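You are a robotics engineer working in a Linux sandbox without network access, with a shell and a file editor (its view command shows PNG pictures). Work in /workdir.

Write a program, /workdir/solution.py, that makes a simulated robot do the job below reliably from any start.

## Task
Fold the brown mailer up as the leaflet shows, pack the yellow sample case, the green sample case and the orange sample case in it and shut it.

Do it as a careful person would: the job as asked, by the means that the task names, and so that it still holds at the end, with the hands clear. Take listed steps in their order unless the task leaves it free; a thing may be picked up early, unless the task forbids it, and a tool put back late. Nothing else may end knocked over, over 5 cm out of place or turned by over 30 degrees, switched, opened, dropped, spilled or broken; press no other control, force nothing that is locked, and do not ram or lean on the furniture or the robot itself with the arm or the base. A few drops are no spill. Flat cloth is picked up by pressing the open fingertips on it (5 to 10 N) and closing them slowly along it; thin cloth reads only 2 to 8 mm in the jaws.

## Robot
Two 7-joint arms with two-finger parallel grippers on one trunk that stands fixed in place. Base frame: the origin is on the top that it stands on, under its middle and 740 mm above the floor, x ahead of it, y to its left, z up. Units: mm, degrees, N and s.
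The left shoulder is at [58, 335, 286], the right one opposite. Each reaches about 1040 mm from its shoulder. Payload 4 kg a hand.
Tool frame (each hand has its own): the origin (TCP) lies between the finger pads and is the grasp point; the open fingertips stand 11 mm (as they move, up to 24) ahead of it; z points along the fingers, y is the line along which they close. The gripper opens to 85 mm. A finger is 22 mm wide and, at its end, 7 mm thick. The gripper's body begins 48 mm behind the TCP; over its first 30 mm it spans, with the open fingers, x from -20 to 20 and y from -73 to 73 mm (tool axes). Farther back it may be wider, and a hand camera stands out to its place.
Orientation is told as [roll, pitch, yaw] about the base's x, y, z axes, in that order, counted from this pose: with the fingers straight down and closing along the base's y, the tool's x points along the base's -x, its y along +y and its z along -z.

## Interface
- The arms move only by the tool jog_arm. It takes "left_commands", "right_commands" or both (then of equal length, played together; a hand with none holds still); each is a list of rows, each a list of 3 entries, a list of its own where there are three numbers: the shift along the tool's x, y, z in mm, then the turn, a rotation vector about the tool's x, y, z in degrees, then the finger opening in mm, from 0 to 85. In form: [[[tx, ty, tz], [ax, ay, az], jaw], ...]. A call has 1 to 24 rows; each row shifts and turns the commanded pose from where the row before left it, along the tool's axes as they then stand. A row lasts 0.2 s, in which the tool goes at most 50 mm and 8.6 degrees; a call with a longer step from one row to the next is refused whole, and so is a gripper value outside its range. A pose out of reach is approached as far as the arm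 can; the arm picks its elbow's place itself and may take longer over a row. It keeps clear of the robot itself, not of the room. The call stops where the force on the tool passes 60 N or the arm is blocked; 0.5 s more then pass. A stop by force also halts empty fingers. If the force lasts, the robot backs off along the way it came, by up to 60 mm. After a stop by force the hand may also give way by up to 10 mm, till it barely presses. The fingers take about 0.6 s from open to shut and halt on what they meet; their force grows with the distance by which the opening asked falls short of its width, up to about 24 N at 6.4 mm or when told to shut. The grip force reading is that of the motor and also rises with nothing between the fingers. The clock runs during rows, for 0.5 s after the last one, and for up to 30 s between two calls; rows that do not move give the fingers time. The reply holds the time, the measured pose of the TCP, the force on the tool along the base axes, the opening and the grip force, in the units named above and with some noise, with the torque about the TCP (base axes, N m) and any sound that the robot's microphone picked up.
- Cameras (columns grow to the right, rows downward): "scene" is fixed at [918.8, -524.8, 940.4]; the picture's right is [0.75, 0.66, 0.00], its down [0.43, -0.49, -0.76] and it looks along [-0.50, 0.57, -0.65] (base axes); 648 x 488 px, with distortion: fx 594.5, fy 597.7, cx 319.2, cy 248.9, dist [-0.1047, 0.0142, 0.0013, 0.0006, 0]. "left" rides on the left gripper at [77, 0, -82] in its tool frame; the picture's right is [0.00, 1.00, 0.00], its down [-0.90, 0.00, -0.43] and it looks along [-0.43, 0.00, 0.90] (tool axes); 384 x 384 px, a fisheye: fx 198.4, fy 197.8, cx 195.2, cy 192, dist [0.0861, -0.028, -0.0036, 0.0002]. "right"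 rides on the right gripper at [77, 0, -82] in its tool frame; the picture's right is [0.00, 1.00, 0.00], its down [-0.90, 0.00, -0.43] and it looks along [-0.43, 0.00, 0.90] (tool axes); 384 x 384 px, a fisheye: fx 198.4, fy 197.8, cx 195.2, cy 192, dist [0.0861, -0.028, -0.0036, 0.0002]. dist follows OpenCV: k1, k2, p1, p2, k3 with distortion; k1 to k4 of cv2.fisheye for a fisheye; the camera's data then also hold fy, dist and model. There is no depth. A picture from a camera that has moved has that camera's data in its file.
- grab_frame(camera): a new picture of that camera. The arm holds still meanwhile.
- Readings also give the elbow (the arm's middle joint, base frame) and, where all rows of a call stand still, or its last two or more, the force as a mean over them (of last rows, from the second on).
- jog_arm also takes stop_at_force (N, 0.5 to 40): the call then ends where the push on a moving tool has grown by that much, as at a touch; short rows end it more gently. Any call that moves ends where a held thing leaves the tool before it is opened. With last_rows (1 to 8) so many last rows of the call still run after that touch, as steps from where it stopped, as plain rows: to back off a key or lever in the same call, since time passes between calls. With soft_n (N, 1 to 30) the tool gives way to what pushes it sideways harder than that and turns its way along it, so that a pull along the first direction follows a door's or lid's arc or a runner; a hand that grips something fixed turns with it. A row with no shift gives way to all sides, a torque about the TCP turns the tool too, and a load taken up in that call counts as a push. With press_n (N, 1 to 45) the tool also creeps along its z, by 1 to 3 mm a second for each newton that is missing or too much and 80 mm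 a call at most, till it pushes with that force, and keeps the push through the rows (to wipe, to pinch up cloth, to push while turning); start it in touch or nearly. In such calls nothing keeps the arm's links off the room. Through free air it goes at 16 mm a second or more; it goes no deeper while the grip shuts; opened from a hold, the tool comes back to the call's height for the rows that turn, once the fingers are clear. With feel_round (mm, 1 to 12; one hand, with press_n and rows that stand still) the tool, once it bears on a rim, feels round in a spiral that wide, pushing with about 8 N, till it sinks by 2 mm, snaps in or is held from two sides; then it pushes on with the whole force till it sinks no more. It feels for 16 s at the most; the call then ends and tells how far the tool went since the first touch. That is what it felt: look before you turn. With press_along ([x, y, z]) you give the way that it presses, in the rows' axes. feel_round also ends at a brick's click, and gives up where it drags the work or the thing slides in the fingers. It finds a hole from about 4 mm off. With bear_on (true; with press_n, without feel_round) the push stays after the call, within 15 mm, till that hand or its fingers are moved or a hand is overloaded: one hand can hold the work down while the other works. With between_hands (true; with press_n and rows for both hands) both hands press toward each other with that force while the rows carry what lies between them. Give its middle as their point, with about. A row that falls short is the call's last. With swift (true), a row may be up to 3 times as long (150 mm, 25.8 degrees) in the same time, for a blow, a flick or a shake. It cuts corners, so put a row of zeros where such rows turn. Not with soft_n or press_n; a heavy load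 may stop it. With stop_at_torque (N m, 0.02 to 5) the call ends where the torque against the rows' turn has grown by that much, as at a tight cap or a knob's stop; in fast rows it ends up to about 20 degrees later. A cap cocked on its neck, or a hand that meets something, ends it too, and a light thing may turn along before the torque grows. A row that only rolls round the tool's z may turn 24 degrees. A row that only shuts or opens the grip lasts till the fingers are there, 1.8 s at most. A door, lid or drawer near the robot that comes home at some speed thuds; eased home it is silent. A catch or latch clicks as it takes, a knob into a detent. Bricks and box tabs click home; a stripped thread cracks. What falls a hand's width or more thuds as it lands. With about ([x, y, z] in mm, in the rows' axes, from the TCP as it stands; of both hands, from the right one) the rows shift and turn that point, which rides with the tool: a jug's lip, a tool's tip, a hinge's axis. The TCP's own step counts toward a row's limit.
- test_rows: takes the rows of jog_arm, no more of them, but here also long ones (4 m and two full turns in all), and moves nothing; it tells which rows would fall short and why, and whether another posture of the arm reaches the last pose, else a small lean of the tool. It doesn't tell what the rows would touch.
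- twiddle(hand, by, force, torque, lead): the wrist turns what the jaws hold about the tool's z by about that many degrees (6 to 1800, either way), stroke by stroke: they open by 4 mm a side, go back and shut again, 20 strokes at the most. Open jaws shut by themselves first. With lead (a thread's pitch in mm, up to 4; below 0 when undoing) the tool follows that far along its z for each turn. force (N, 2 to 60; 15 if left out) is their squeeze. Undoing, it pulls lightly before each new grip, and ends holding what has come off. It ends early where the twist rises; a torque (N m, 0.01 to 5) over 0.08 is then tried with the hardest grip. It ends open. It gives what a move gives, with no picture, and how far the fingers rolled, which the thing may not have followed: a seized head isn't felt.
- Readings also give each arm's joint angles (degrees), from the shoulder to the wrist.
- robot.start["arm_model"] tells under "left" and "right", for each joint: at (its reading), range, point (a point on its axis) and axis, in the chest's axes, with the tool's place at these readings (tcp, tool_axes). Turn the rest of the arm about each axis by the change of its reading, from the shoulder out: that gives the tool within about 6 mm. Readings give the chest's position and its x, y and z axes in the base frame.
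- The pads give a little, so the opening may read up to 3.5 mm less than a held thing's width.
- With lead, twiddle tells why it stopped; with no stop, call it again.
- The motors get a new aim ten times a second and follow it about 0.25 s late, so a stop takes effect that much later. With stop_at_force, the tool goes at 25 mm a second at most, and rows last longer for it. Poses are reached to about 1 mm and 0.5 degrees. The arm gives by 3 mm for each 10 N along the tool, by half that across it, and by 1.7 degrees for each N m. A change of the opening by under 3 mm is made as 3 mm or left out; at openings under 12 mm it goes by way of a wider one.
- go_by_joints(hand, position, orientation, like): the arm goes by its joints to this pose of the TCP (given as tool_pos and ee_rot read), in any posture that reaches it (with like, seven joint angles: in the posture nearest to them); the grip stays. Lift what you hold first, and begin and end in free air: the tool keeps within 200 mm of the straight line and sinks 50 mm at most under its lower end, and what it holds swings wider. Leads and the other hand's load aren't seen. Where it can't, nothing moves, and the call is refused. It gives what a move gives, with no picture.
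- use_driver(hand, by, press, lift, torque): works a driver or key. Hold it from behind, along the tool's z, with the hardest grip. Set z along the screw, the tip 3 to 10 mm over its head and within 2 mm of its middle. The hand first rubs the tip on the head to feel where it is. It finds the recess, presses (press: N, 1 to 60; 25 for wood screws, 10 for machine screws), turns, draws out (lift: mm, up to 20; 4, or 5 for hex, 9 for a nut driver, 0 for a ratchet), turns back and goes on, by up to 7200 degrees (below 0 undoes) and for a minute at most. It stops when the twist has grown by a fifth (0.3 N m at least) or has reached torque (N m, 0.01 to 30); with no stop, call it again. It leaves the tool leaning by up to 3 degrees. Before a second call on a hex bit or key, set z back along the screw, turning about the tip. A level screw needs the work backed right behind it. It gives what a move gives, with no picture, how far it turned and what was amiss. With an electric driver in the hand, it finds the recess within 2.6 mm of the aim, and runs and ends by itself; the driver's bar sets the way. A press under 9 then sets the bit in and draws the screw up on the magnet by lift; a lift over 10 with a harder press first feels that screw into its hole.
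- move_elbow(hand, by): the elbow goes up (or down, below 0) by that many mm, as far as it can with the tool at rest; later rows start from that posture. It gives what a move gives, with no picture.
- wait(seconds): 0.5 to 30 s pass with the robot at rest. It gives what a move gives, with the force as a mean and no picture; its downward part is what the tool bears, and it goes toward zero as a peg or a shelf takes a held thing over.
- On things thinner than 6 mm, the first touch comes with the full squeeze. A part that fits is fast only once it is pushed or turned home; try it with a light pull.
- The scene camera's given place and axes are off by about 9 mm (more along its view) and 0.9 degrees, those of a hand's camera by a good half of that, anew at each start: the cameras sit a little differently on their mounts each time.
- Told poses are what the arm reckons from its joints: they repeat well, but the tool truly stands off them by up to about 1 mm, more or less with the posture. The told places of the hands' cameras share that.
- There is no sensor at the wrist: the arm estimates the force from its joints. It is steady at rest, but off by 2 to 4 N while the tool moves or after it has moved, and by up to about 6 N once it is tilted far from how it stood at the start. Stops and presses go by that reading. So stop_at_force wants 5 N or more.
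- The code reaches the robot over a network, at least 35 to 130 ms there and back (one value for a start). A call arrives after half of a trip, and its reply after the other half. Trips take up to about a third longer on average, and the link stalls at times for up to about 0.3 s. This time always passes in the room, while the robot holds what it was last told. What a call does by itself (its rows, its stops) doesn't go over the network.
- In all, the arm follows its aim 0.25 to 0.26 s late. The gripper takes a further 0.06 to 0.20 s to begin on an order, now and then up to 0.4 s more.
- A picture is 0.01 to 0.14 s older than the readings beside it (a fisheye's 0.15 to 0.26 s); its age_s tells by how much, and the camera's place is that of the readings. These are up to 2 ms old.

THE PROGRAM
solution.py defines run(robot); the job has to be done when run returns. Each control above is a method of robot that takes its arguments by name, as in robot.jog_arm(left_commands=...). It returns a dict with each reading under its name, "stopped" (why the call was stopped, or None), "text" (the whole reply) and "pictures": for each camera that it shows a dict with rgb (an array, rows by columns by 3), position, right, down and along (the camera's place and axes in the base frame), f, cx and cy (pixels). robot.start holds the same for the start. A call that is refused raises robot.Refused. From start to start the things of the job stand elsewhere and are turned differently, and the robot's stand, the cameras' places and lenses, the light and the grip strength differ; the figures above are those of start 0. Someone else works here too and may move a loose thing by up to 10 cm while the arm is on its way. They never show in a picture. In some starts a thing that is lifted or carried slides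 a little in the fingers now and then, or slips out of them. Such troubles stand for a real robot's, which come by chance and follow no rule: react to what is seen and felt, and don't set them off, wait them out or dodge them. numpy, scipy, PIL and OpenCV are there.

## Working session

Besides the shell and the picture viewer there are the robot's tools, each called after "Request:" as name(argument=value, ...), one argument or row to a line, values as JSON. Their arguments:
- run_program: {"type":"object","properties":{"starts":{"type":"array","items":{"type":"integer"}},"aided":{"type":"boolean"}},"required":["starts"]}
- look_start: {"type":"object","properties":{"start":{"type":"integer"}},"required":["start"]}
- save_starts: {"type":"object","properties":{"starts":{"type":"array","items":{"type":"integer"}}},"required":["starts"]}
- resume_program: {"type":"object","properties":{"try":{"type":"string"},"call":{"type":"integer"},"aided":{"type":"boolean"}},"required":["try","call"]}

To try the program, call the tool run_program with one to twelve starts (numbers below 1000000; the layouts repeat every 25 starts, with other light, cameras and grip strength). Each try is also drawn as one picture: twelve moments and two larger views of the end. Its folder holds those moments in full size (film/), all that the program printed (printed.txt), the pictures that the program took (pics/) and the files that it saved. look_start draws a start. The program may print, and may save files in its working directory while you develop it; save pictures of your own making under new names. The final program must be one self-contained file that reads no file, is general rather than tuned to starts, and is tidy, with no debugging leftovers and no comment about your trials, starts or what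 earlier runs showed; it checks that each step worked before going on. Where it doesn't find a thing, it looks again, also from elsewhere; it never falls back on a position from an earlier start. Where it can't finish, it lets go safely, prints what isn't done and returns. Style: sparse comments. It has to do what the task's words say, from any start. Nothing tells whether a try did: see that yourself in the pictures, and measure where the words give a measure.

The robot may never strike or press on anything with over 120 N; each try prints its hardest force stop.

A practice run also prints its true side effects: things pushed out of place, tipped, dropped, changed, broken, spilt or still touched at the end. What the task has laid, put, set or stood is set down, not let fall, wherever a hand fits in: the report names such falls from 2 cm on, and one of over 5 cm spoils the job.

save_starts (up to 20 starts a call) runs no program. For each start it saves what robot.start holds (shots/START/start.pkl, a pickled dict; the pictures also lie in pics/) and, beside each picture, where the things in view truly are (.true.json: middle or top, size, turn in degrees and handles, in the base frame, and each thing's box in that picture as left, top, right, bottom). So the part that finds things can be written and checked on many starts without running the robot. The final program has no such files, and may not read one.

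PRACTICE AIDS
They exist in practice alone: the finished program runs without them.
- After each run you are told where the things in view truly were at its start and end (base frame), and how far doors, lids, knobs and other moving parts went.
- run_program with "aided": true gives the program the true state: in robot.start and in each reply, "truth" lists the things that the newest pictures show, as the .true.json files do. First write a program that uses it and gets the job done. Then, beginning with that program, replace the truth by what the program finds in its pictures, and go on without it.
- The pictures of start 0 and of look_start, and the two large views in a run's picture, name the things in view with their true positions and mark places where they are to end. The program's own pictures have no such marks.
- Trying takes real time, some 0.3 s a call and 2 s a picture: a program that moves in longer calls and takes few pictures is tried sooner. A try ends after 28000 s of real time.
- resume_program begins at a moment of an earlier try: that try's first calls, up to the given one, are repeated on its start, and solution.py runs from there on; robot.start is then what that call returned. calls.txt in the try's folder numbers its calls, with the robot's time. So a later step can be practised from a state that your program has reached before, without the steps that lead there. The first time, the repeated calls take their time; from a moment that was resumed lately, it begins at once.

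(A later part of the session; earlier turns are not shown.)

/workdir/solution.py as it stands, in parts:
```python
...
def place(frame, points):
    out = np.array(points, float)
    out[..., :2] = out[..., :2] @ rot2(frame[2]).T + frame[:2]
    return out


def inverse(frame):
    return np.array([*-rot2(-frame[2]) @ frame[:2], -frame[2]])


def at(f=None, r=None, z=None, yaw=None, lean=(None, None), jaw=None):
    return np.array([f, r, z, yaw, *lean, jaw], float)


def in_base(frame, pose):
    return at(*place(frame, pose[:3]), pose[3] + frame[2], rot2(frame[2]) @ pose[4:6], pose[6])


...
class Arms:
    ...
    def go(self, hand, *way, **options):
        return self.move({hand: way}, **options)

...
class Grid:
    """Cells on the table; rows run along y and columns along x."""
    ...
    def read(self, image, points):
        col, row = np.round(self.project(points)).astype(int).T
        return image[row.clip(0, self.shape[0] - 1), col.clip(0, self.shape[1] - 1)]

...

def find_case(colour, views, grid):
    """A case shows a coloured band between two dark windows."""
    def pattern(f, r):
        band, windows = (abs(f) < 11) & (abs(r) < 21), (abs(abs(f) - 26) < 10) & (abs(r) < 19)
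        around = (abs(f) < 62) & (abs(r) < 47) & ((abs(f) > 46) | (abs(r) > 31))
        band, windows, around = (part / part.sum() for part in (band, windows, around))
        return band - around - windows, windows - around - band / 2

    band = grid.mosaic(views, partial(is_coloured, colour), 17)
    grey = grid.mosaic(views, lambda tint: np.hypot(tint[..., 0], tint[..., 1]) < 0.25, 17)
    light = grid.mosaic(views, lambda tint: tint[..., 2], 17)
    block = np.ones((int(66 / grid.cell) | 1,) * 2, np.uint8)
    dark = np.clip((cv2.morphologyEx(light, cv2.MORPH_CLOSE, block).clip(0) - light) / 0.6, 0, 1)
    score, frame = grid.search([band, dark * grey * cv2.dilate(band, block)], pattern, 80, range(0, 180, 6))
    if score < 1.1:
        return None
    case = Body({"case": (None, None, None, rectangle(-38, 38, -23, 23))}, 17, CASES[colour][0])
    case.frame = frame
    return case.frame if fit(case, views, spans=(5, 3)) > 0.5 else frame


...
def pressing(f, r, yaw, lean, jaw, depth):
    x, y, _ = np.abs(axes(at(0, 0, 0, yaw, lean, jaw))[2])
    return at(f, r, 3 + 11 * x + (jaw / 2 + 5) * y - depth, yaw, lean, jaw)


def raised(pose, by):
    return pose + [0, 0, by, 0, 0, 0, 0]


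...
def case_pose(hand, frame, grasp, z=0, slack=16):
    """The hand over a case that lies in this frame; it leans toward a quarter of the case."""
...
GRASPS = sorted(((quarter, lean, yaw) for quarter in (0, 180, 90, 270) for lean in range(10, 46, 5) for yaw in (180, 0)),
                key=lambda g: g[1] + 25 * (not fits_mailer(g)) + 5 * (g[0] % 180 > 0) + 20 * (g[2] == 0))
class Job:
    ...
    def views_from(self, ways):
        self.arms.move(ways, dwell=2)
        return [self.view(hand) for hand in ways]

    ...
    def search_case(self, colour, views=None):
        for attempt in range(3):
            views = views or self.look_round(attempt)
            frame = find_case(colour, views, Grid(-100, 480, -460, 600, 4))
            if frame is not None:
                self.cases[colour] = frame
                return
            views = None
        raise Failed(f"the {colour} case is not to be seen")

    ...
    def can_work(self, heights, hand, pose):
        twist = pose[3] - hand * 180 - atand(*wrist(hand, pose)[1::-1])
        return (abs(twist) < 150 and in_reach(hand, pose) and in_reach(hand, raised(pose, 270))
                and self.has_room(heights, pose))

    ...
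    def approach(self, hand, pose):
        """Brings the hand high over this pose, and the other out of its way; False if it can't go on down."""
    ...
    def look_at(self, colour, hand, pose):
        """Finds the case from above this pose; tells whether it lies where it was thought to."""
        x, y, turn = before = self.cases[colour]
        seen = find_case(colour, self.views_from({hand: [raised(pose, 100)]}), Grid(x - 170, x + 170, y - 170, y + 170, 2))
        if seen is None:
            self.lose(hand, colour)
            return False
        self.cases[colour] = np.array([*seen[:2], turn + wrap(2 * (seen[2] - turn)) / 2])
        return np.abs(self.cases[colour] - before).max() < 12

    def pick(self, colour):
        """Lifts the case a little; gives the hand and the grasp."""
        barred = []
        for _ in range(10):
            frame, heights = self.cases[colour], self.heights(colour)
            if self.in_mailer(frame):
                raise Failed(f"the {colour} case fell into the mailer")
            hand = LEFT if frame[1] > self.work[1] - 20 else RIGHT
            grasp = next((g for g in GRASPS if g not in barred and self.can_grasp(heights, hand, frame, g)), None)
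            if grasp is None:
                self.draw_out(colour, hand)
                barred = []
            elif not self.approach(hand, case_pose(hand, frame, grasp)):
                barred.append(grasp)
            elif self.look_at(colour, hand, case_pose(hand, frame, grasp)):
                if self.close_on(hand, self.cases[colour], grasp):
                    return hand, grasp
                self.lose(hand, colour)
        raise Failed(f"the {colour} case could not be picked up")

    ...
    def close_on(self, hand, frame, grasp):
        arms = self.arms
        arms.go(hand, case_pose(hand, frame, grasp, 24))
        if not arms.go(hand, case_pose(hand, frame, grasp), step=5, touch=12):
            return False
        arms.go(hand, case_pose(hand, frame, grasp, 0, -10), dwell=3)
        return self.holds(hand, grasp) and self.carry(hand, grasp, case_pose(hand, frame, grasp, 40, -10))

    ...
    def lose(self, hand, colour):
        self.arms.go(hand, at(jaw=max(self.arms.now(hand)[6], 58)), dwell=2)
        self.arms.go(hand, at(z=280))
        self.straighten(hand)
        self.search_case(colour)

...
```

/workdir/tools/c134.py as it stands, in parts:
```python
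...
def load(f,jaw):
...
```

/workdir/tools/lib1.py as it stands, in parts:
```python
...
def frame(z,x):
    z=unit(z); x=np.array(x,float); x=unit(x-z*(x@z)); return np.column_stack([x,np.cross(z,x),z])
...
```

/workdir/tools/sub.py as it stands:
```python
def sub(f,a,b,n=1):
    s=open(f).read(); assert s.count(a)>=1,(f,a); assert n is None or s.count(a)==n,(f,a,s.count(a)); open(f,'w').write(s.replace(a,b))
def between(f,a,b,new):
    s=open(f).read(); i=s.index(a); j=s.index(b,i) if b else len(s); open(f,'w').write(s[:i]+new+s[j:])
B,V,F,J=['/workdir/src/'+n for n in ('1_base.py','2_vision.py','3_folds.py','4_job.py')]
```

```bash
cd /workdir; cat > /tmp/e.py <<'E'
exec(open('/workdir/tools/sub.py').read())
sub(V,'''def find_case(colour, views, grid):
    """A case shows a coloured band between two dark windows."""''','''def find_case(colour, views, grid, enough=1.1, expected=(np.inf, np.inf)):
    """A case shows a coloured band between two dark windows; where it is expected, the band alone will do."""''')
sub(V,'''    if score < 1.1:
        return None''','''    if score < (0.7 if math.dist(frame[:2], expected) < 20 else enough):
        return None''')
sub(J,'''            frame = find_case(colour, views, Grid(-100, 480, -460, 600, 4))''','''            frame = find_case(colour, views, Grid(-100, 480, -460, 600, 4), 1.1 - 0.1 * attempt)''')
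sub(J,'''        seen = find_case(colour, self.views_from({hand: [raised(pose, 100)]}), Grid(x - 170, x + 170, y - 170, y + 170, 2))
''','''        views = self.views_from({hand: [raised(pose, 100)]})
        seen = find_case(colour, views, Grid(x - 170, x + 170, y - 170, y + 170, 2), expected=(x, y))
''')
sub(J,'''                barred = []
            elif not self.approach(hand, case_pose(hand, frame, grasp)):
                barred.append(grasp)
            elif self.look_at(colour, hand, case_pose(hand, frame, grasp)):
                if self.close_on(hand, self.cases[colour], grasp):
                    return hand, grasp
                self.lose(hand, colour)
''','''                barred = []
                continue
            pose = case_pose(hand, frame, grasp)
            if not (self.approach(hand, pose) and self.look_at(colour, hand, pose)):
                barred = barred + [grasp] if np.abs(self.cases[colour] - frame).max() < 12 else []
            elif self.close_on(hand, self.cases[colour], grasp):
                return hand, grasp
            else:
                self.lose(hand, colour)
''')
E
python3 /tmp/e.py; python3 tools/build.py final; awk 'length>120{print FILENAME": "FNR": "length}' solution.py; grep -n "find_case" tools/*.py | head -20; cat tools/build.py
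```

```text
solution.py: 158: 121
solution.py: 683: 121
solution.py: 900: 122
solution.py: 902: 121
solution.py: 940: 130
solution.py: 1229: 124
tools/c134.py:19:    print(find_case('green',[v],Grid(x-170,x+170,y-170,y+170,2)),out[-1][0])
tools/c134.py:22:    print(find_case('green',vs,Grid(-100,480,-460,600,4)),out[-1][0])
tools/casemargin.py:18:        find_case(c,vs,g); (sc,fr),images,pattern,radius,turns=rec[-1]
tools/casescore.py:7:    Grid.search=s; find_case(colour,views,grid); Grid.search=_s
tools/cs4.py:10:        a=scores(c,vs,g); s,f=g.search(*a); f2=find_case(c,vs,g)
tools/devhook.py:35:_view,_fit,_loc,_pick=Job.view,fit,find_case,Job.pick
tools/devhook.py:48:def find_case(c,views,grid):
tools/margin.py:22:            TRUE=t; r=find_case(c,vs,g); r=R[2] if r is None else r
# build.py final | build.py [truth] [quiet] [until=N] [from=RUN:STEP]
import sys,glob,pickle,base64,zlib
src=''.join(open(f).read() for f in sorted(glob.glob('/workdir/src/[0-9]_*.py')))
A=sys.argv[1:]; o=dict(a.split('=') for a in A if '=' in a)
if 'final' not in A:
    st=None
    if 'from' in o:
        r,i=o['from'].split(':'); r,_,n=r.partition('/'); d=glob.glob(f'/workdir/runs/{int(r):03d}_start{n or "*"}')[0]; b=pickle.load(open(d+'/dev.pkl','rb'))['states'][int(i)]
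        st=base64.b64encode(zlib.compress(b)).decode(); print('resume',d.split('/')[-1],'call',pickle.loads(b)['calls'])
    src+=open('/workdir/tools/devhook.py').read()+f"TRUE_FRAME={'truth' in A}; LOUD={'quiet' not in A}; UNTIL={o.get('until',99)}; STATE={st!r}\n"
    if 'extra' in o: src+=open(o['extra']).read()
compile(src,'solution.py','exec'); open('/workdir/solution.py','w').write(src)
```

```bash
cd /workdir; cat > tools/ends.py <<'E'
import sys,glob,json
from PIL import Image,ImageDraw
ds=[x for a in sys.argv[1:] for x in sorted(glob.glob(f'/workdir/runs/{a}_*'))]
S=256; W=Image.new('RGB',(S*6,S*2*((len(ds)+5)//6)))
for i,d in enumerate(ds):
    fs=sorted(glob.glob(d+'/pics/*_left.json'),key=lambda f:int(f.split('/')[-1].split('_')[0]))
    ins=[f for f in fs if 200<json.load(open(f))['position'][2]<245 and abs(json.load(open(f))['position'][1]-90)<40]
    for k,f in enumerate((ins[-1:] or fs[-1:])+fs[-1:]):
        im=Image.open(f[:-4]+'png').convert('RGB')
        im=im.crop((72,40,312,280)).resize((S,S)); ImageDraw.Draw(im).text((3,3),d.split('/')[-1],fill=(255,0,255))
        W.paste(im,(S*(i%6),S*(2*(i//6)+k)))
W.save('/tmp/a.png')
E
python3 tools/ends.py 069
```

```text
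(no output)
```

View /tmp/a.png

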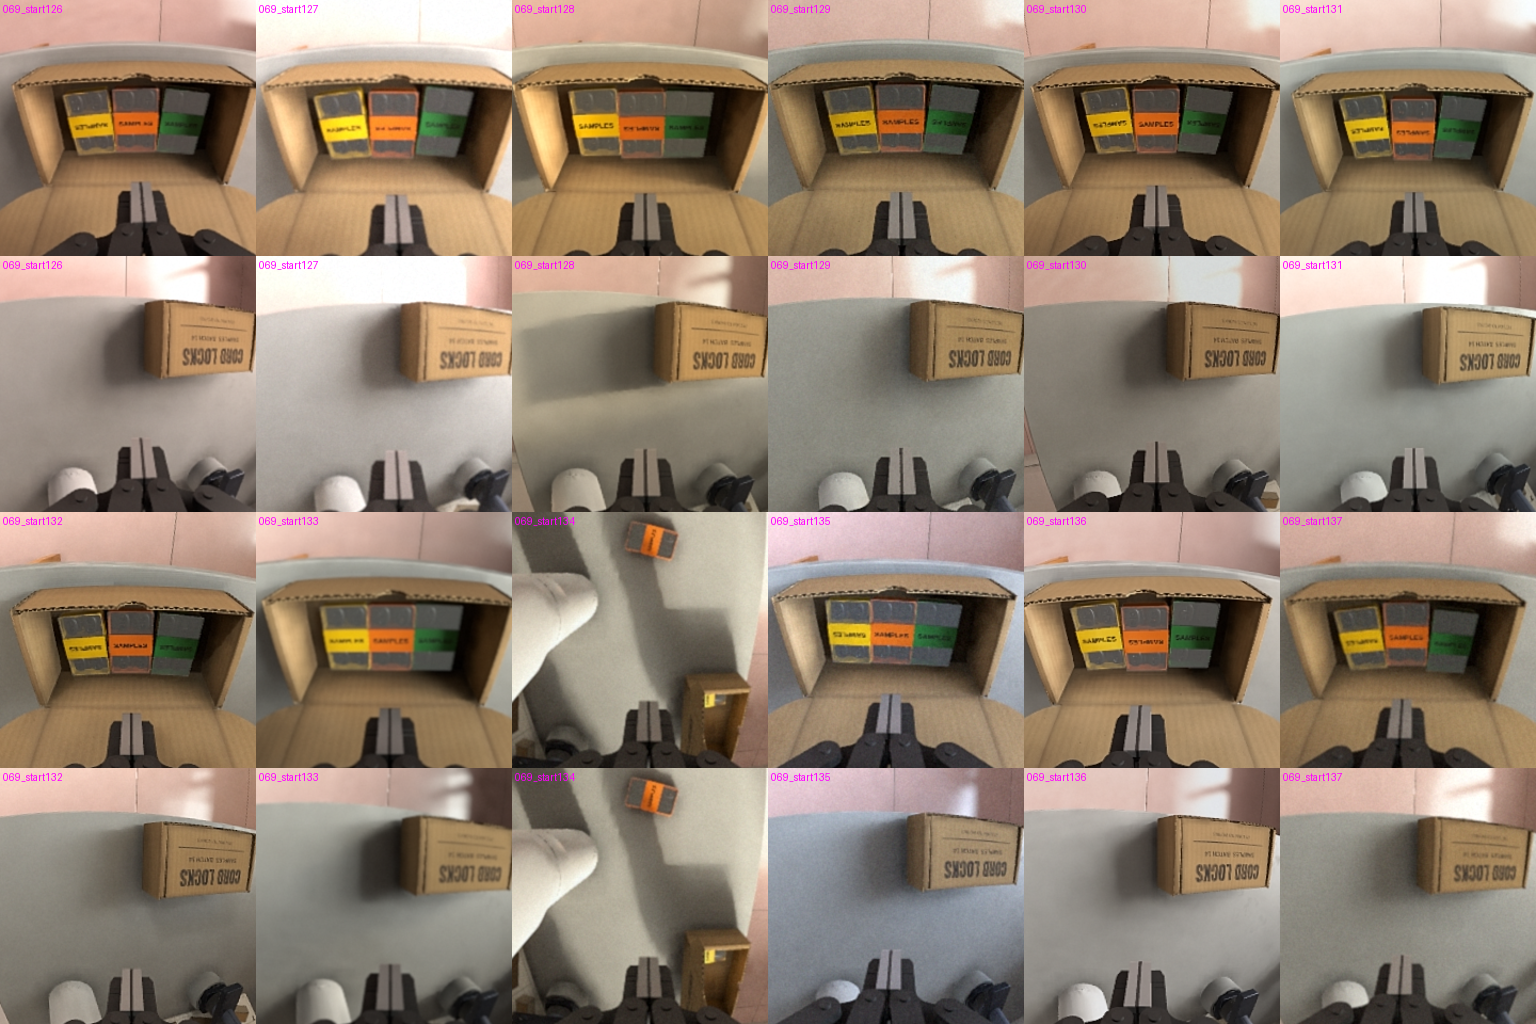

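Request:
look_start(
  start=21,
)

```text
time: 0.0
left_tool_pos: [422.2, 576.1, 302.0]
left_ee_rot: [0.0, 0.0, 0.0]
left_contact_force: [0.0, 0.0, 0.0]
left_torque: [0.0, 0.0, 0.0]
left_finger_gap: 85.3
left_grip_force: 0.0
left_joint angles: [-16.8, 18.8, 24.7, 85.9, -8.0, 77.0, -137.8]
left_elbow: [190.8, 376.0, 682.9]
right_tool_pos: [370.3, 68.5, 308.9]
right_ee_rot: [0.1, -0.1, -0.1]
right_contact_force: [0.0, 0.0, 0.0]
right_torque: [0.0, 0.0, 0.0]
right_finger_gap: 85.3
right_grip_force: 0.1
right_joint angles: [53.2, 27.2, 2.1, 70.3, -1.0, 82.4, 128.8]
right_elbow: [180.0, -179.0, 660.0]
chest position: [0.0, 0.2, 285.9]
chest axes: [[1.0, -0.0002, 0.0], [0.0002, 1.0, 0.0], [0.0, 0.0, 1.0]]
pictures: runs/070_start21/pics/000_scene.png, runs/070_start21/pics/000_right.png, runs/070_start21/pics/000_left.png
```

```bash
cd /workdir; sed -i 's/def find_case(c,views,grid):/def find_case(c,views,grid,*a,**k):/' tools/devhook.py; sed -n 45,56p tools/devhook.py; cat src/3_folds.py; ls runs | grep -E "start(21|46|71|96|121)$"; cat tools/room.py | head -40
```

```text
        if TRUE_FRAME and Dev.box is not None and not mounts:
            body.frame=Dev.box.copy(); body.angles.update({k:Dev.ang.get(k,0) for k in hinges}); return 1
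    return q
def find_case(c,views,grid,*a,**k):
    r=_loc(c,views,grid); t=Dev.cases.get(c)
    say(f'  {c} v{views[0].n} '+('None' if r is None else fm(r) if t is None else f'err {fm(r[:2]-t[:2])} {wrap(2*(r[2]-t[2]))/2:.1f}')+('' if t is None else f' true {fm(t,0)}'))
    return r
_band=find_band
def find_band(c,view,frame,z):
    r=_band(c,view,frame,z); t=Dev.cases.get(c)
    if r is not None: say(f'  band {c} v{view.n} {fm(r)}'+('' if t is None else f' true {fm(place(inverse(frame),t[:2]))} {wrap(2*(t[2]-frame[2]))/2:.0f} z{t[3]:.0f} t{t[4]:.0f}'))
    return r

# ---------------------------------------------------------------- finger paths, by a crease's angle

def arc(pose, start, end, every=8):
    return [pose(a) for a in np.linspace(start, end, max(2, int(abs(end - start) / every) + 1))]


def against(point, normal, yaw, lean):
    """The shut fingers against the face of a panel that passes through the point."""
    normal = np.array(normal, float)
    x, y, z = normal @ axes(at(0, 0, 0, yaw, lean, 0))
    depth = max(11 * abs(x) + thick * abs(y) + up * z for thick, up in ((6.5, 0), (10, 14), (13, 26)))
    return at(*(point + normal * (depth + 1.5)), yaw, lean, 0)


def under(crease, length, angle, lean, overlap, half):
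    """Distance and height of a leaning fingertip that carries the free edge of a panel."""
    slope = max(angle, 90 - lean)
    return (crease + length * cosd(angle) + 1.5 * sind(angle) - overlap * cosd(slope) + half * cosd(lean),
            1.5 + length * sind(angle) - 1.5 * cosd(angle) - overlap * sind(slope) - half * sind(lean))


def pressing(f, r, yaw, lean, jaw, depth):
    x, y, _ = np.abs(axes(at(0, 0, 0, yaw, lean, jaw))[2])
    return at(f, r, 3 + 11 * x + (jaw / 2 + 5) * y - depth, yaw, lean, jaw)


def raised(pose, by):
    return pose + [0, 0, by, 0, 0, 0, 0]


def under_floor(a):
    f, z = under(-54, 171.8, a, 45, 15, 11)
    return at(f, 35, z)


def under_front(a):
    lean = np.interp(a, [45, 100], [45, 28])
    f, z = under(54, 63.8, a, lean, 14, 11)
    return at(f, 35, z, lean=(lean, 0))


def behind_wing(a):
    lean = np.interp(a, [100, 120], [10, 0])
    f, z = under(54, 159, a, lean, 28, 7)
    return at(-f, np.interp(a, [122, 140], [-110, -75]), z, lean=(-lean, 0))


def behind_back(a, up=48):
    return against((-54 - up * cosd(a), -72, 1.5 + up * sind(a)), (-sind(a), 0, -cosd(a)), 90, (0, 0))


def on_front(hand, r, a, jaw):
    return at(54 + 40 * cosd(a), hand * r, 1.5 + 38.5 * sind(a), hand * 270, (90 - a, hand * 30), jaw)


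def on_back_ear(s, a):
    lean = np.interp(a, [0, 60, 120], [21, 22, 18]), s * np.interp(a, [20, 60, 140], [46, 42, 5])
    z, back = np.interp(a, [60, 150], [32, 38]), np.interp(a, [0, 160], [84, 72])
    return against((-54 - z * cosd(back) + 31 * sind(a), s * (95 + 31 * cosd(a)), z), (-cosd(a), s * sind(a), 0),
                   s * np.interp(a, [50, 120], [270, 180]), lean)


def on_front_ear(s, a):
    return against((54 - 30 * sind(a), s * (95 + 30 * cosd(a)), 40), (cosd(a), s * sind(a), 0), s * 180, (5, s * 10))


def tilting(s, a):
    """The hold on the front wall that tips the mailer so that side s comes off the table."""
    r, z = rot2(a) @ [63, 40]
    return at(54, s * (r - 98), z, lean=(0, -s * (30 + a)))


def under_side(s, a):
    r, z = under(98, 131, a, 45, 14, 6.5)
    return at(0, s * r, z, s * 180, (10, s * 45), 0)


def over_side(s, a):
    """One finger rolls the inner wall in while the other keeps the outer wall up."""
    top = min(a * 0.8, 97)
    lean = np.interp(a, [0, 45, 90, 140], [45, 18, 12, 0])
    normal, across = np.array([cosd(a), sind(a)]), np.array([cosd(lean), -sind(lean)])
    pad = np.array([98 - 6.5 * sind(top), 65 + 6.5 * cosd(top)]) + 1.5 * normal
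    pad += np.interp(a, [20, 70, 115, 160], [48, 34, 34, 58]) * np.array([-normal[1], normal[0]])
    pad += across * 6.5 * np.clip(0.5 + 2 * normal @ across, 0, 1)
    jaw = min(np.interp(a, [15, 50], [0, 60]), (np.interp(a, [90, 130], [109, 100]) - pad[0]) / across[0])
    r, z = pad + across * jaw / 2
    return at(0, s * r, z, s * 180, (10, s * lean), jaw)


def on_wing(s, a):
    lean = np.interp(a, [0, 60, 150], [16, 22, 26]), s * np.interp(a, [20, 70, 120, 160], [54, 44, 30, 10])
    point = -54 + 38 * sind(a) + np.interp(a, [0, 90, 170], [4, 0, -4]), s * (87 + 38 * cosd(a)), 106
    return against(point, (-cosd(a), s * sind(a), 0), s * np.interp(a, [60, 140], [270, 180]), lean)


def on_flap(a, jaw=0):
    upright, crease, turn = at(-54, 61, 211, 90, (0, 75), jaw), np.array([-54, 0, 169.5]), rot3([0, a, 0])
    return pose_from(turn @ (upright[:3] - crease) + crease, turn @ axes(upright), upright)


def on_lid(a, slope=None):
    """The rear finger leads the lid down; the front one bends the flap in behind the front wall."""
    crease = np.array([-54 + np.interp(a, [25, 50, 70, 86], [0, -5, -5, -2]), 64.5])
    lid = np.array([sind(a), cosd(a)])
    lean = np.interp(a, [15, 50, 64, 72, 78, 84], [0, 22, 32, 18, 11, 0])
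    jaw = np.interp(a, [78, 82], [39, 55])
    half_jaw = np.array([cosd(lean), -sind(lean)]) * jaw / 2
    if a <= 78:
        slope = slope or np.interp(a, [-2, 5, 25, 40, 50, 58, 64, 78], [46, 73, 107, 145, 169, 175, 177, 180])
        flap = np.array([sind(slope), cosd(slope)])
        down = np.interp(a, [0, 40, 64, 72, 78], [32, 35, 35, 22, 13])
        f, z = crease + 105 * lid + down * flap + 1.5 * np.array([-flap[1], flap[0]]) - half_jaw
    else:
        f, z = crease + 67 * lid + 1.5 * np.array([-lid[1], lid[0]]) + half_jaw
    return at(f, 0, z, 270, (lean, 0), jaw)
003_start21
004_start21
057_start96
059_start96
067_start121
068_start121
068_start46
068_start71
068_start96
070_start21
import sys,glob,pickle
exec(''.join(open(f).read() for f in sorted(glob.glob('/workdir/src/[0-9]_*.py'))))
st=pickle.loads(pickle.load(open('/workdir/runs/064_start112/dev.pkl','rb'))['states'][13])
job=Job.__new__(Job); job.mailer=Body(mailer_panels(),3,[1,2])
for k in ('mounts','cases','holder','work','bare','clutter'): setattr(job,k,st[k])
_,_,job.mailer.frame,job.mailer.angles=st['rest']
if __name__=='__main__':
    job.cases['orange']=np.array([108,373.7,124.])
    H=job.heights('orange'); hand=1
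    for g in GRASPS:
        p=case_pose(hand,job.cases['orange'],g)
        if g[0]==GRASPS[0][0] or g[0]==180:
            if g[2]==180: print(g,np.round(p),in_reach(hand,p),in_reach(hand,raised(p,270)),job.has_room(H,p),round(np.linalg.norm(wrist(hand,p))))
    print([g for g in GRASPS if job.can_grasp(H,hand,job.cases['orange'],g)])
    from PIL import Image
    Image.fromarray(np.dstack([H.clip(0,60)*4,job.bare*120,job.footprint(job.cases['orange'])*255]).astype(np.uint8).transpose(1,0,2)[::-1,::-1]).resize((260*3,160*3),0).save('/workdir/view/room.png')
```

View /workdir/runs/070_start21/pics/000_scene.png

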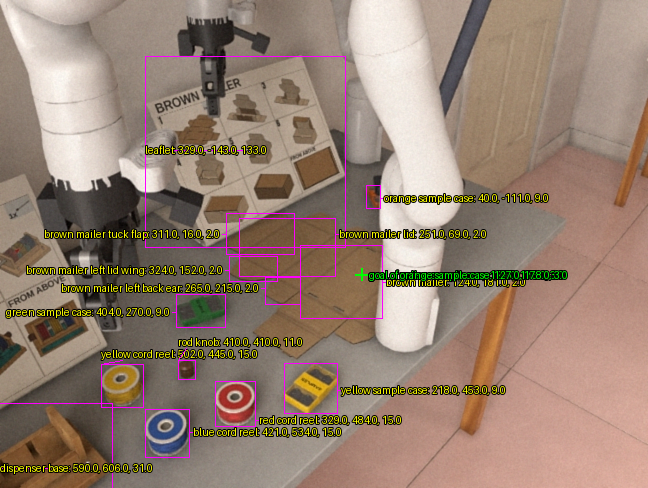

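```bash
cd /workdir; sed -i 's/r=_loc(c,views,grid);/r=_loc(c,views,grid,*a,**k);/' tools/devhook.py; python3 -c "
from PIL import Image
import glob
fs=['runs/070_start21/pics/000_left.png','runs/070_start21/pics/000_right.png']+sorted(glob.glob('runs/068_start46/pics/*.png'))[3:7]
print(fs)
W=Image.new('RGB',(1650,1100))
for i,f in enumerate(fs): W.paste(Image.open(f).convert('RGB').resize((550,550)),(550*(i%3),550*(i//3)))
W.save('/tmp/a.png')"; ls shots | tr '\n' ' '; cat shots/21/pics/*scene*.true.json | head -c 2500
```

```text
['runs/070_start21/pics/000_left.png', 'runs/070_start21/pics/000_right.png', 'runs/068_start46/pics/002_left.png', 'runs/068_start46/pics/003_right.png']
0 1 10 11 12 13 14 15 16 17 18 19 2 20 21 22 23 24 25 26 27 28 29 3 30 31 32 33 34 35 36 37 38 39 4 40 41 42 43 44 5 6 7 8 9 {"time_s": 0.0, "things": [{"name": "brown mailer", "centre": [124.0, 181.0, 2.0], "size": [196.0, 108.0, 3.0], "yaw": -131.0, "tilt": 0, "foot_top_z": [0.0, 3.0], "box": [300, 245, 382, 318]}, {"name": "yellow sample case", "centre": [218.0, 453.0, 9.0], "size": [76.0, 46.0, 17.0], "yaw": -129.0, "tilt": 0, "foot_top_z": [0.0, 17.0], "box": [284, 363, 337, 413]}, {"name": "brown mailer inside", "top": [127.0, 178.0, 3.0], "size": [152.0, 81.0], "yaw": -131.0}, {"name": "green sample case", "centre": [404.0, 270.0, 9.0], "size": [76.0, 46.0, 17.0], "yaw": -157.0, "tilt": 0, "foot_top_z": [0.0, 17.0], "box": [176, 294, 225, 327]}, {"name": "orange sample case", "centre": [40.0, -111.0, 9.0], "size": [76.0, 46.0, 17.0], "yaw": -82.0, "tilt": 0, "foot_top_z": [0.0, 17.0], "box": [366, 185, 380, 208]}, {"name": "blue cord reel", "centre": [421.0, 534.0, 15.0], "size": [56.0, 56.0, 30.0], "yaw": -135.0, "tilt": 0, "foot_top_z": [0.0, 30.0], "box": [145, 409, 189, 457]}, {"name":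 "leaflet", "centre": [329.0, -143.0, 133.0], "size": [420.0, 193.0, 265.0], "yaw": -136.0, "tilt": 0, "foot_top_z": [0.0, 265.0], "box": [145, 56, 345, 247]}, {"name": "red cord reel", "centre": [329.0, 484.0, 15.0], "size": [56.0, 56.0, 30.0], "yaw": -135.0, "tilt": 0, "foot_top_z": [0.0, 30.0], "box": [215, 381, 255, 426]}, {"name": "brown mailer tuck flap", "centre": [311.0, 16.0, 2.0], "handles": [[327.0, 3.0, 2.0]], "moves": "turns", "axis": [-0.66, -0.75, 0.0], "pivot": [290.0, 35.0, 2.0], "now": -0.0, "shut_open": [90.0, 0.0], "box": [226, 213, 294, 254]}, {"name": "brown mailer left lid wing", "centre": [324.0, 152.0, 2.0], "handles": [[347.0, 162.0, 2.0]], "moves": "turns", "axis": [0.75, -0.66, 0.0], "pivot": [307.0, 135.0, 2.0], "now": 0.0, "shut_open": [90.0, 0.0], "box": [229, 256, 277, 281]}, {"name": "cord comb", "centre": [481.0, 714.0, 15.0], "size": [148.0, 16.0, 30.0], "yaw": -132.0, "tilt": 0, "foot_top_z": [0.0, 30.0]}, {"name": "yellow cord reel", "centre": [502.0, 445.0, 15.0], "size": [56.0, 56.0, 30.0], "yaw": -135.0, "tilt": 0, "foot_top_z": [0.0, 30.0], "box": [101, 364, 143, 407]}, {"name": "brown mailer lid", "centre": [251.0, 69.0, 2.0], "moves": "turns", "axis": [-0.66, -0.75, 0.0], "pivot": [212.0, 104.0, 2.0], "now": 0.0, "shut_open": [90.0, 0.0], "box": [239, 218, 335, 276]}, {"name": "dispenser base", "centre": [590.0, 606.0, 31.0], "size": [170.0, 113.0, 62.0], "yaw": -135.0, "tilt": 0, "foot_top_z": [0.0, 63.0], "box": [-14, 403, 112, 504]}, {"name":
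```

View /tmp/a.png

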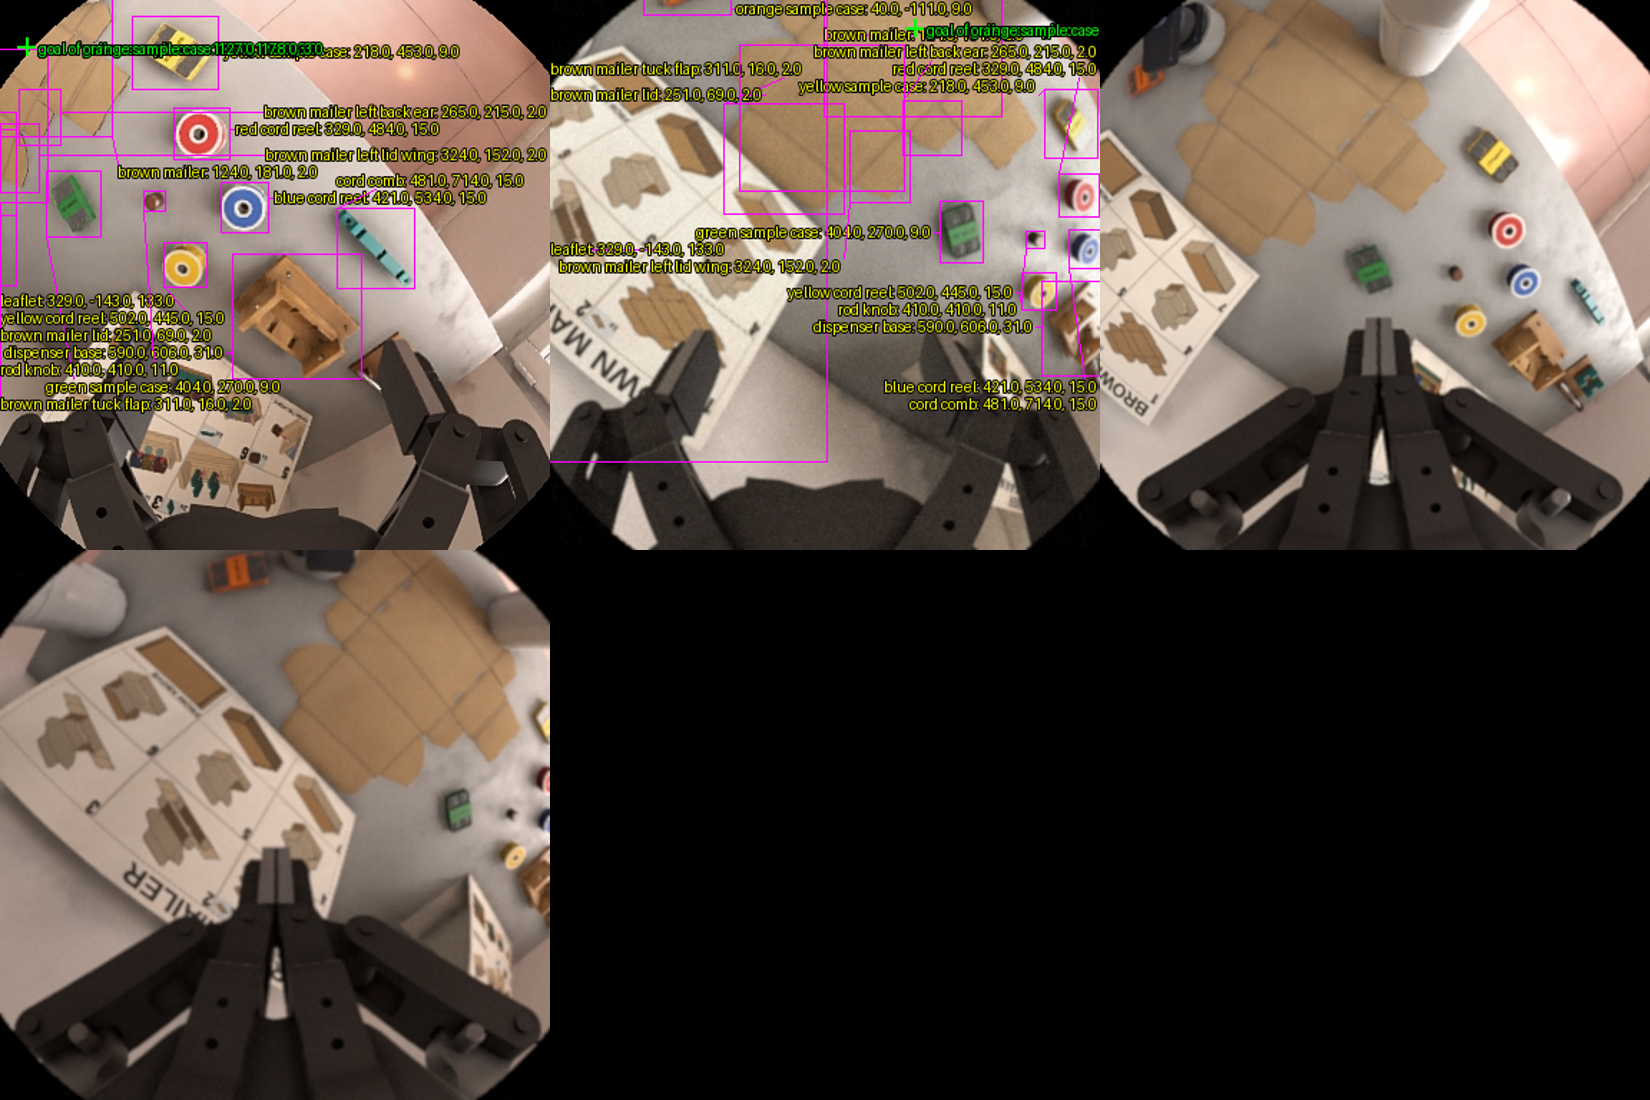

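```bash
cd /workdir; awk 'length>120{print FNR": "$0}' solution.py
```

```text
158:             count = max(max(math.hypot(*d[:3]) / step, (abs(d[3]) + math.hypot(*d[4:6])) / turn) for d in shift.values())
683: GRASPS = sorted(((quarter, lean, yaw) for quarter in (0, 180, 90, 270) for lean in range(10, 46, 5) for yaw in (180, 0)),
900:             first, last = (in_base([*spot[:2], -hand * toward], raised(pressing(off, 0, hand * 180, (lean, 0), 0, 3), 14))
902:             if self.can_work(heights, hand, first) and self.can_work(heights, hand, last) and self.approach(hand, first):
940:         return self.mailer.angles.get("front", 0) > 45 and (np.abs(place(inverse(self.mailer.frame), frame[:2])) < [54, 92]).all()
1229:         arms.go(s, at(-20, s * 220, 170, s * 270, (0, 0), 0), at(pose[0], s * 200, 170, lean=(-10, 0)), at(z=pose[2]), pose)
```

```bash
cd /workdir; cat > /tmp/e.py <<'E'
exec(open('/workdir/tools/sub.py').read())
sub(B,'''            count = max(max(math.hypot(*d[:3]) / step, (abs(d[3]) + math.hypot(*d[4:6])) / turn) for d in shift.values())
''','''            count = max(max(math.hypot(*d[:3]) / step, (abs(d[3]) + math.hypot(*d[4:6])) / turn)
                        for d in shift.values())
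''')
sub(J,'''GRASPS = sorted(((quarter, lean, yaw) for quarter in (0, 180, 90, 270) for lean in range(10, 46, 5) for yaw in (180, 0)),
''','''GRASPS = sorted(product((0, 180, 90, 270), range(10, 46, 5), (180, 0)),
''')
sub(J,'''            first, last = (in_base([*spot[:2], -hand * toward], raised(pressing(off, 0, hand * 180, (lean, 0), 0, 3), 14))
                           for spot in (start, start + shift))
            if self.can_work(heights, hand, first) and self.can_work(heights, hand, last) and self.approach(hand, first):
''','''            on_top = raised(pressing(off, 0, hand * 180, (lean, 0), 0, 3), 14)
            first, last = (in_base([*spot[:2], -hand * toward], on_top) for spot in (start, start + shift))
            if all(self.can_work(heights, hand, pose) for pose in (first, last)) and self.approach(hand, first):
''')
sub(J,'''        return self.mailer.angles.get("front", 0) > 45 and (np.abs(place(inverse(self.mailer.frame), frame[:2])) < [54, 92]).all()
''','''        f, r = place(inverse(self.mailer.frame), frame[:2])
        return self.mailer.angles.get("front", 0) > 45 and abs(f) < 54 and abs(r) < 92
''')
sub(J,'''        arms.go(s, at(-20, s * 220, 170, s * 270, (0, 0), 0), at(pose[0], s * 200, 170, lean=(-10, 0)), at(z=pose[2]), pose)
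''','''        arms.go(s, at(-20, s * 220, 170, s * 270, (0, 0), 0), at(pose[0], s * 200, 170, lean=(-10, 0)),
                at(z=pose[2]), pose)
''')
E
python3 /tmp/e.py; python3 tools/build.py final; awk 'length>120{print FNR": "$0}' solution.py; python3 -c "
import solution; print(solution.GRASPS[:6], len(solution.GRASPS))"
```

```text
[(0, 10, 180), (180, 10, 180), (0, 15, 180), (180, 15, 180), (0, 20, 180), (180, 20, 180)] 64
```

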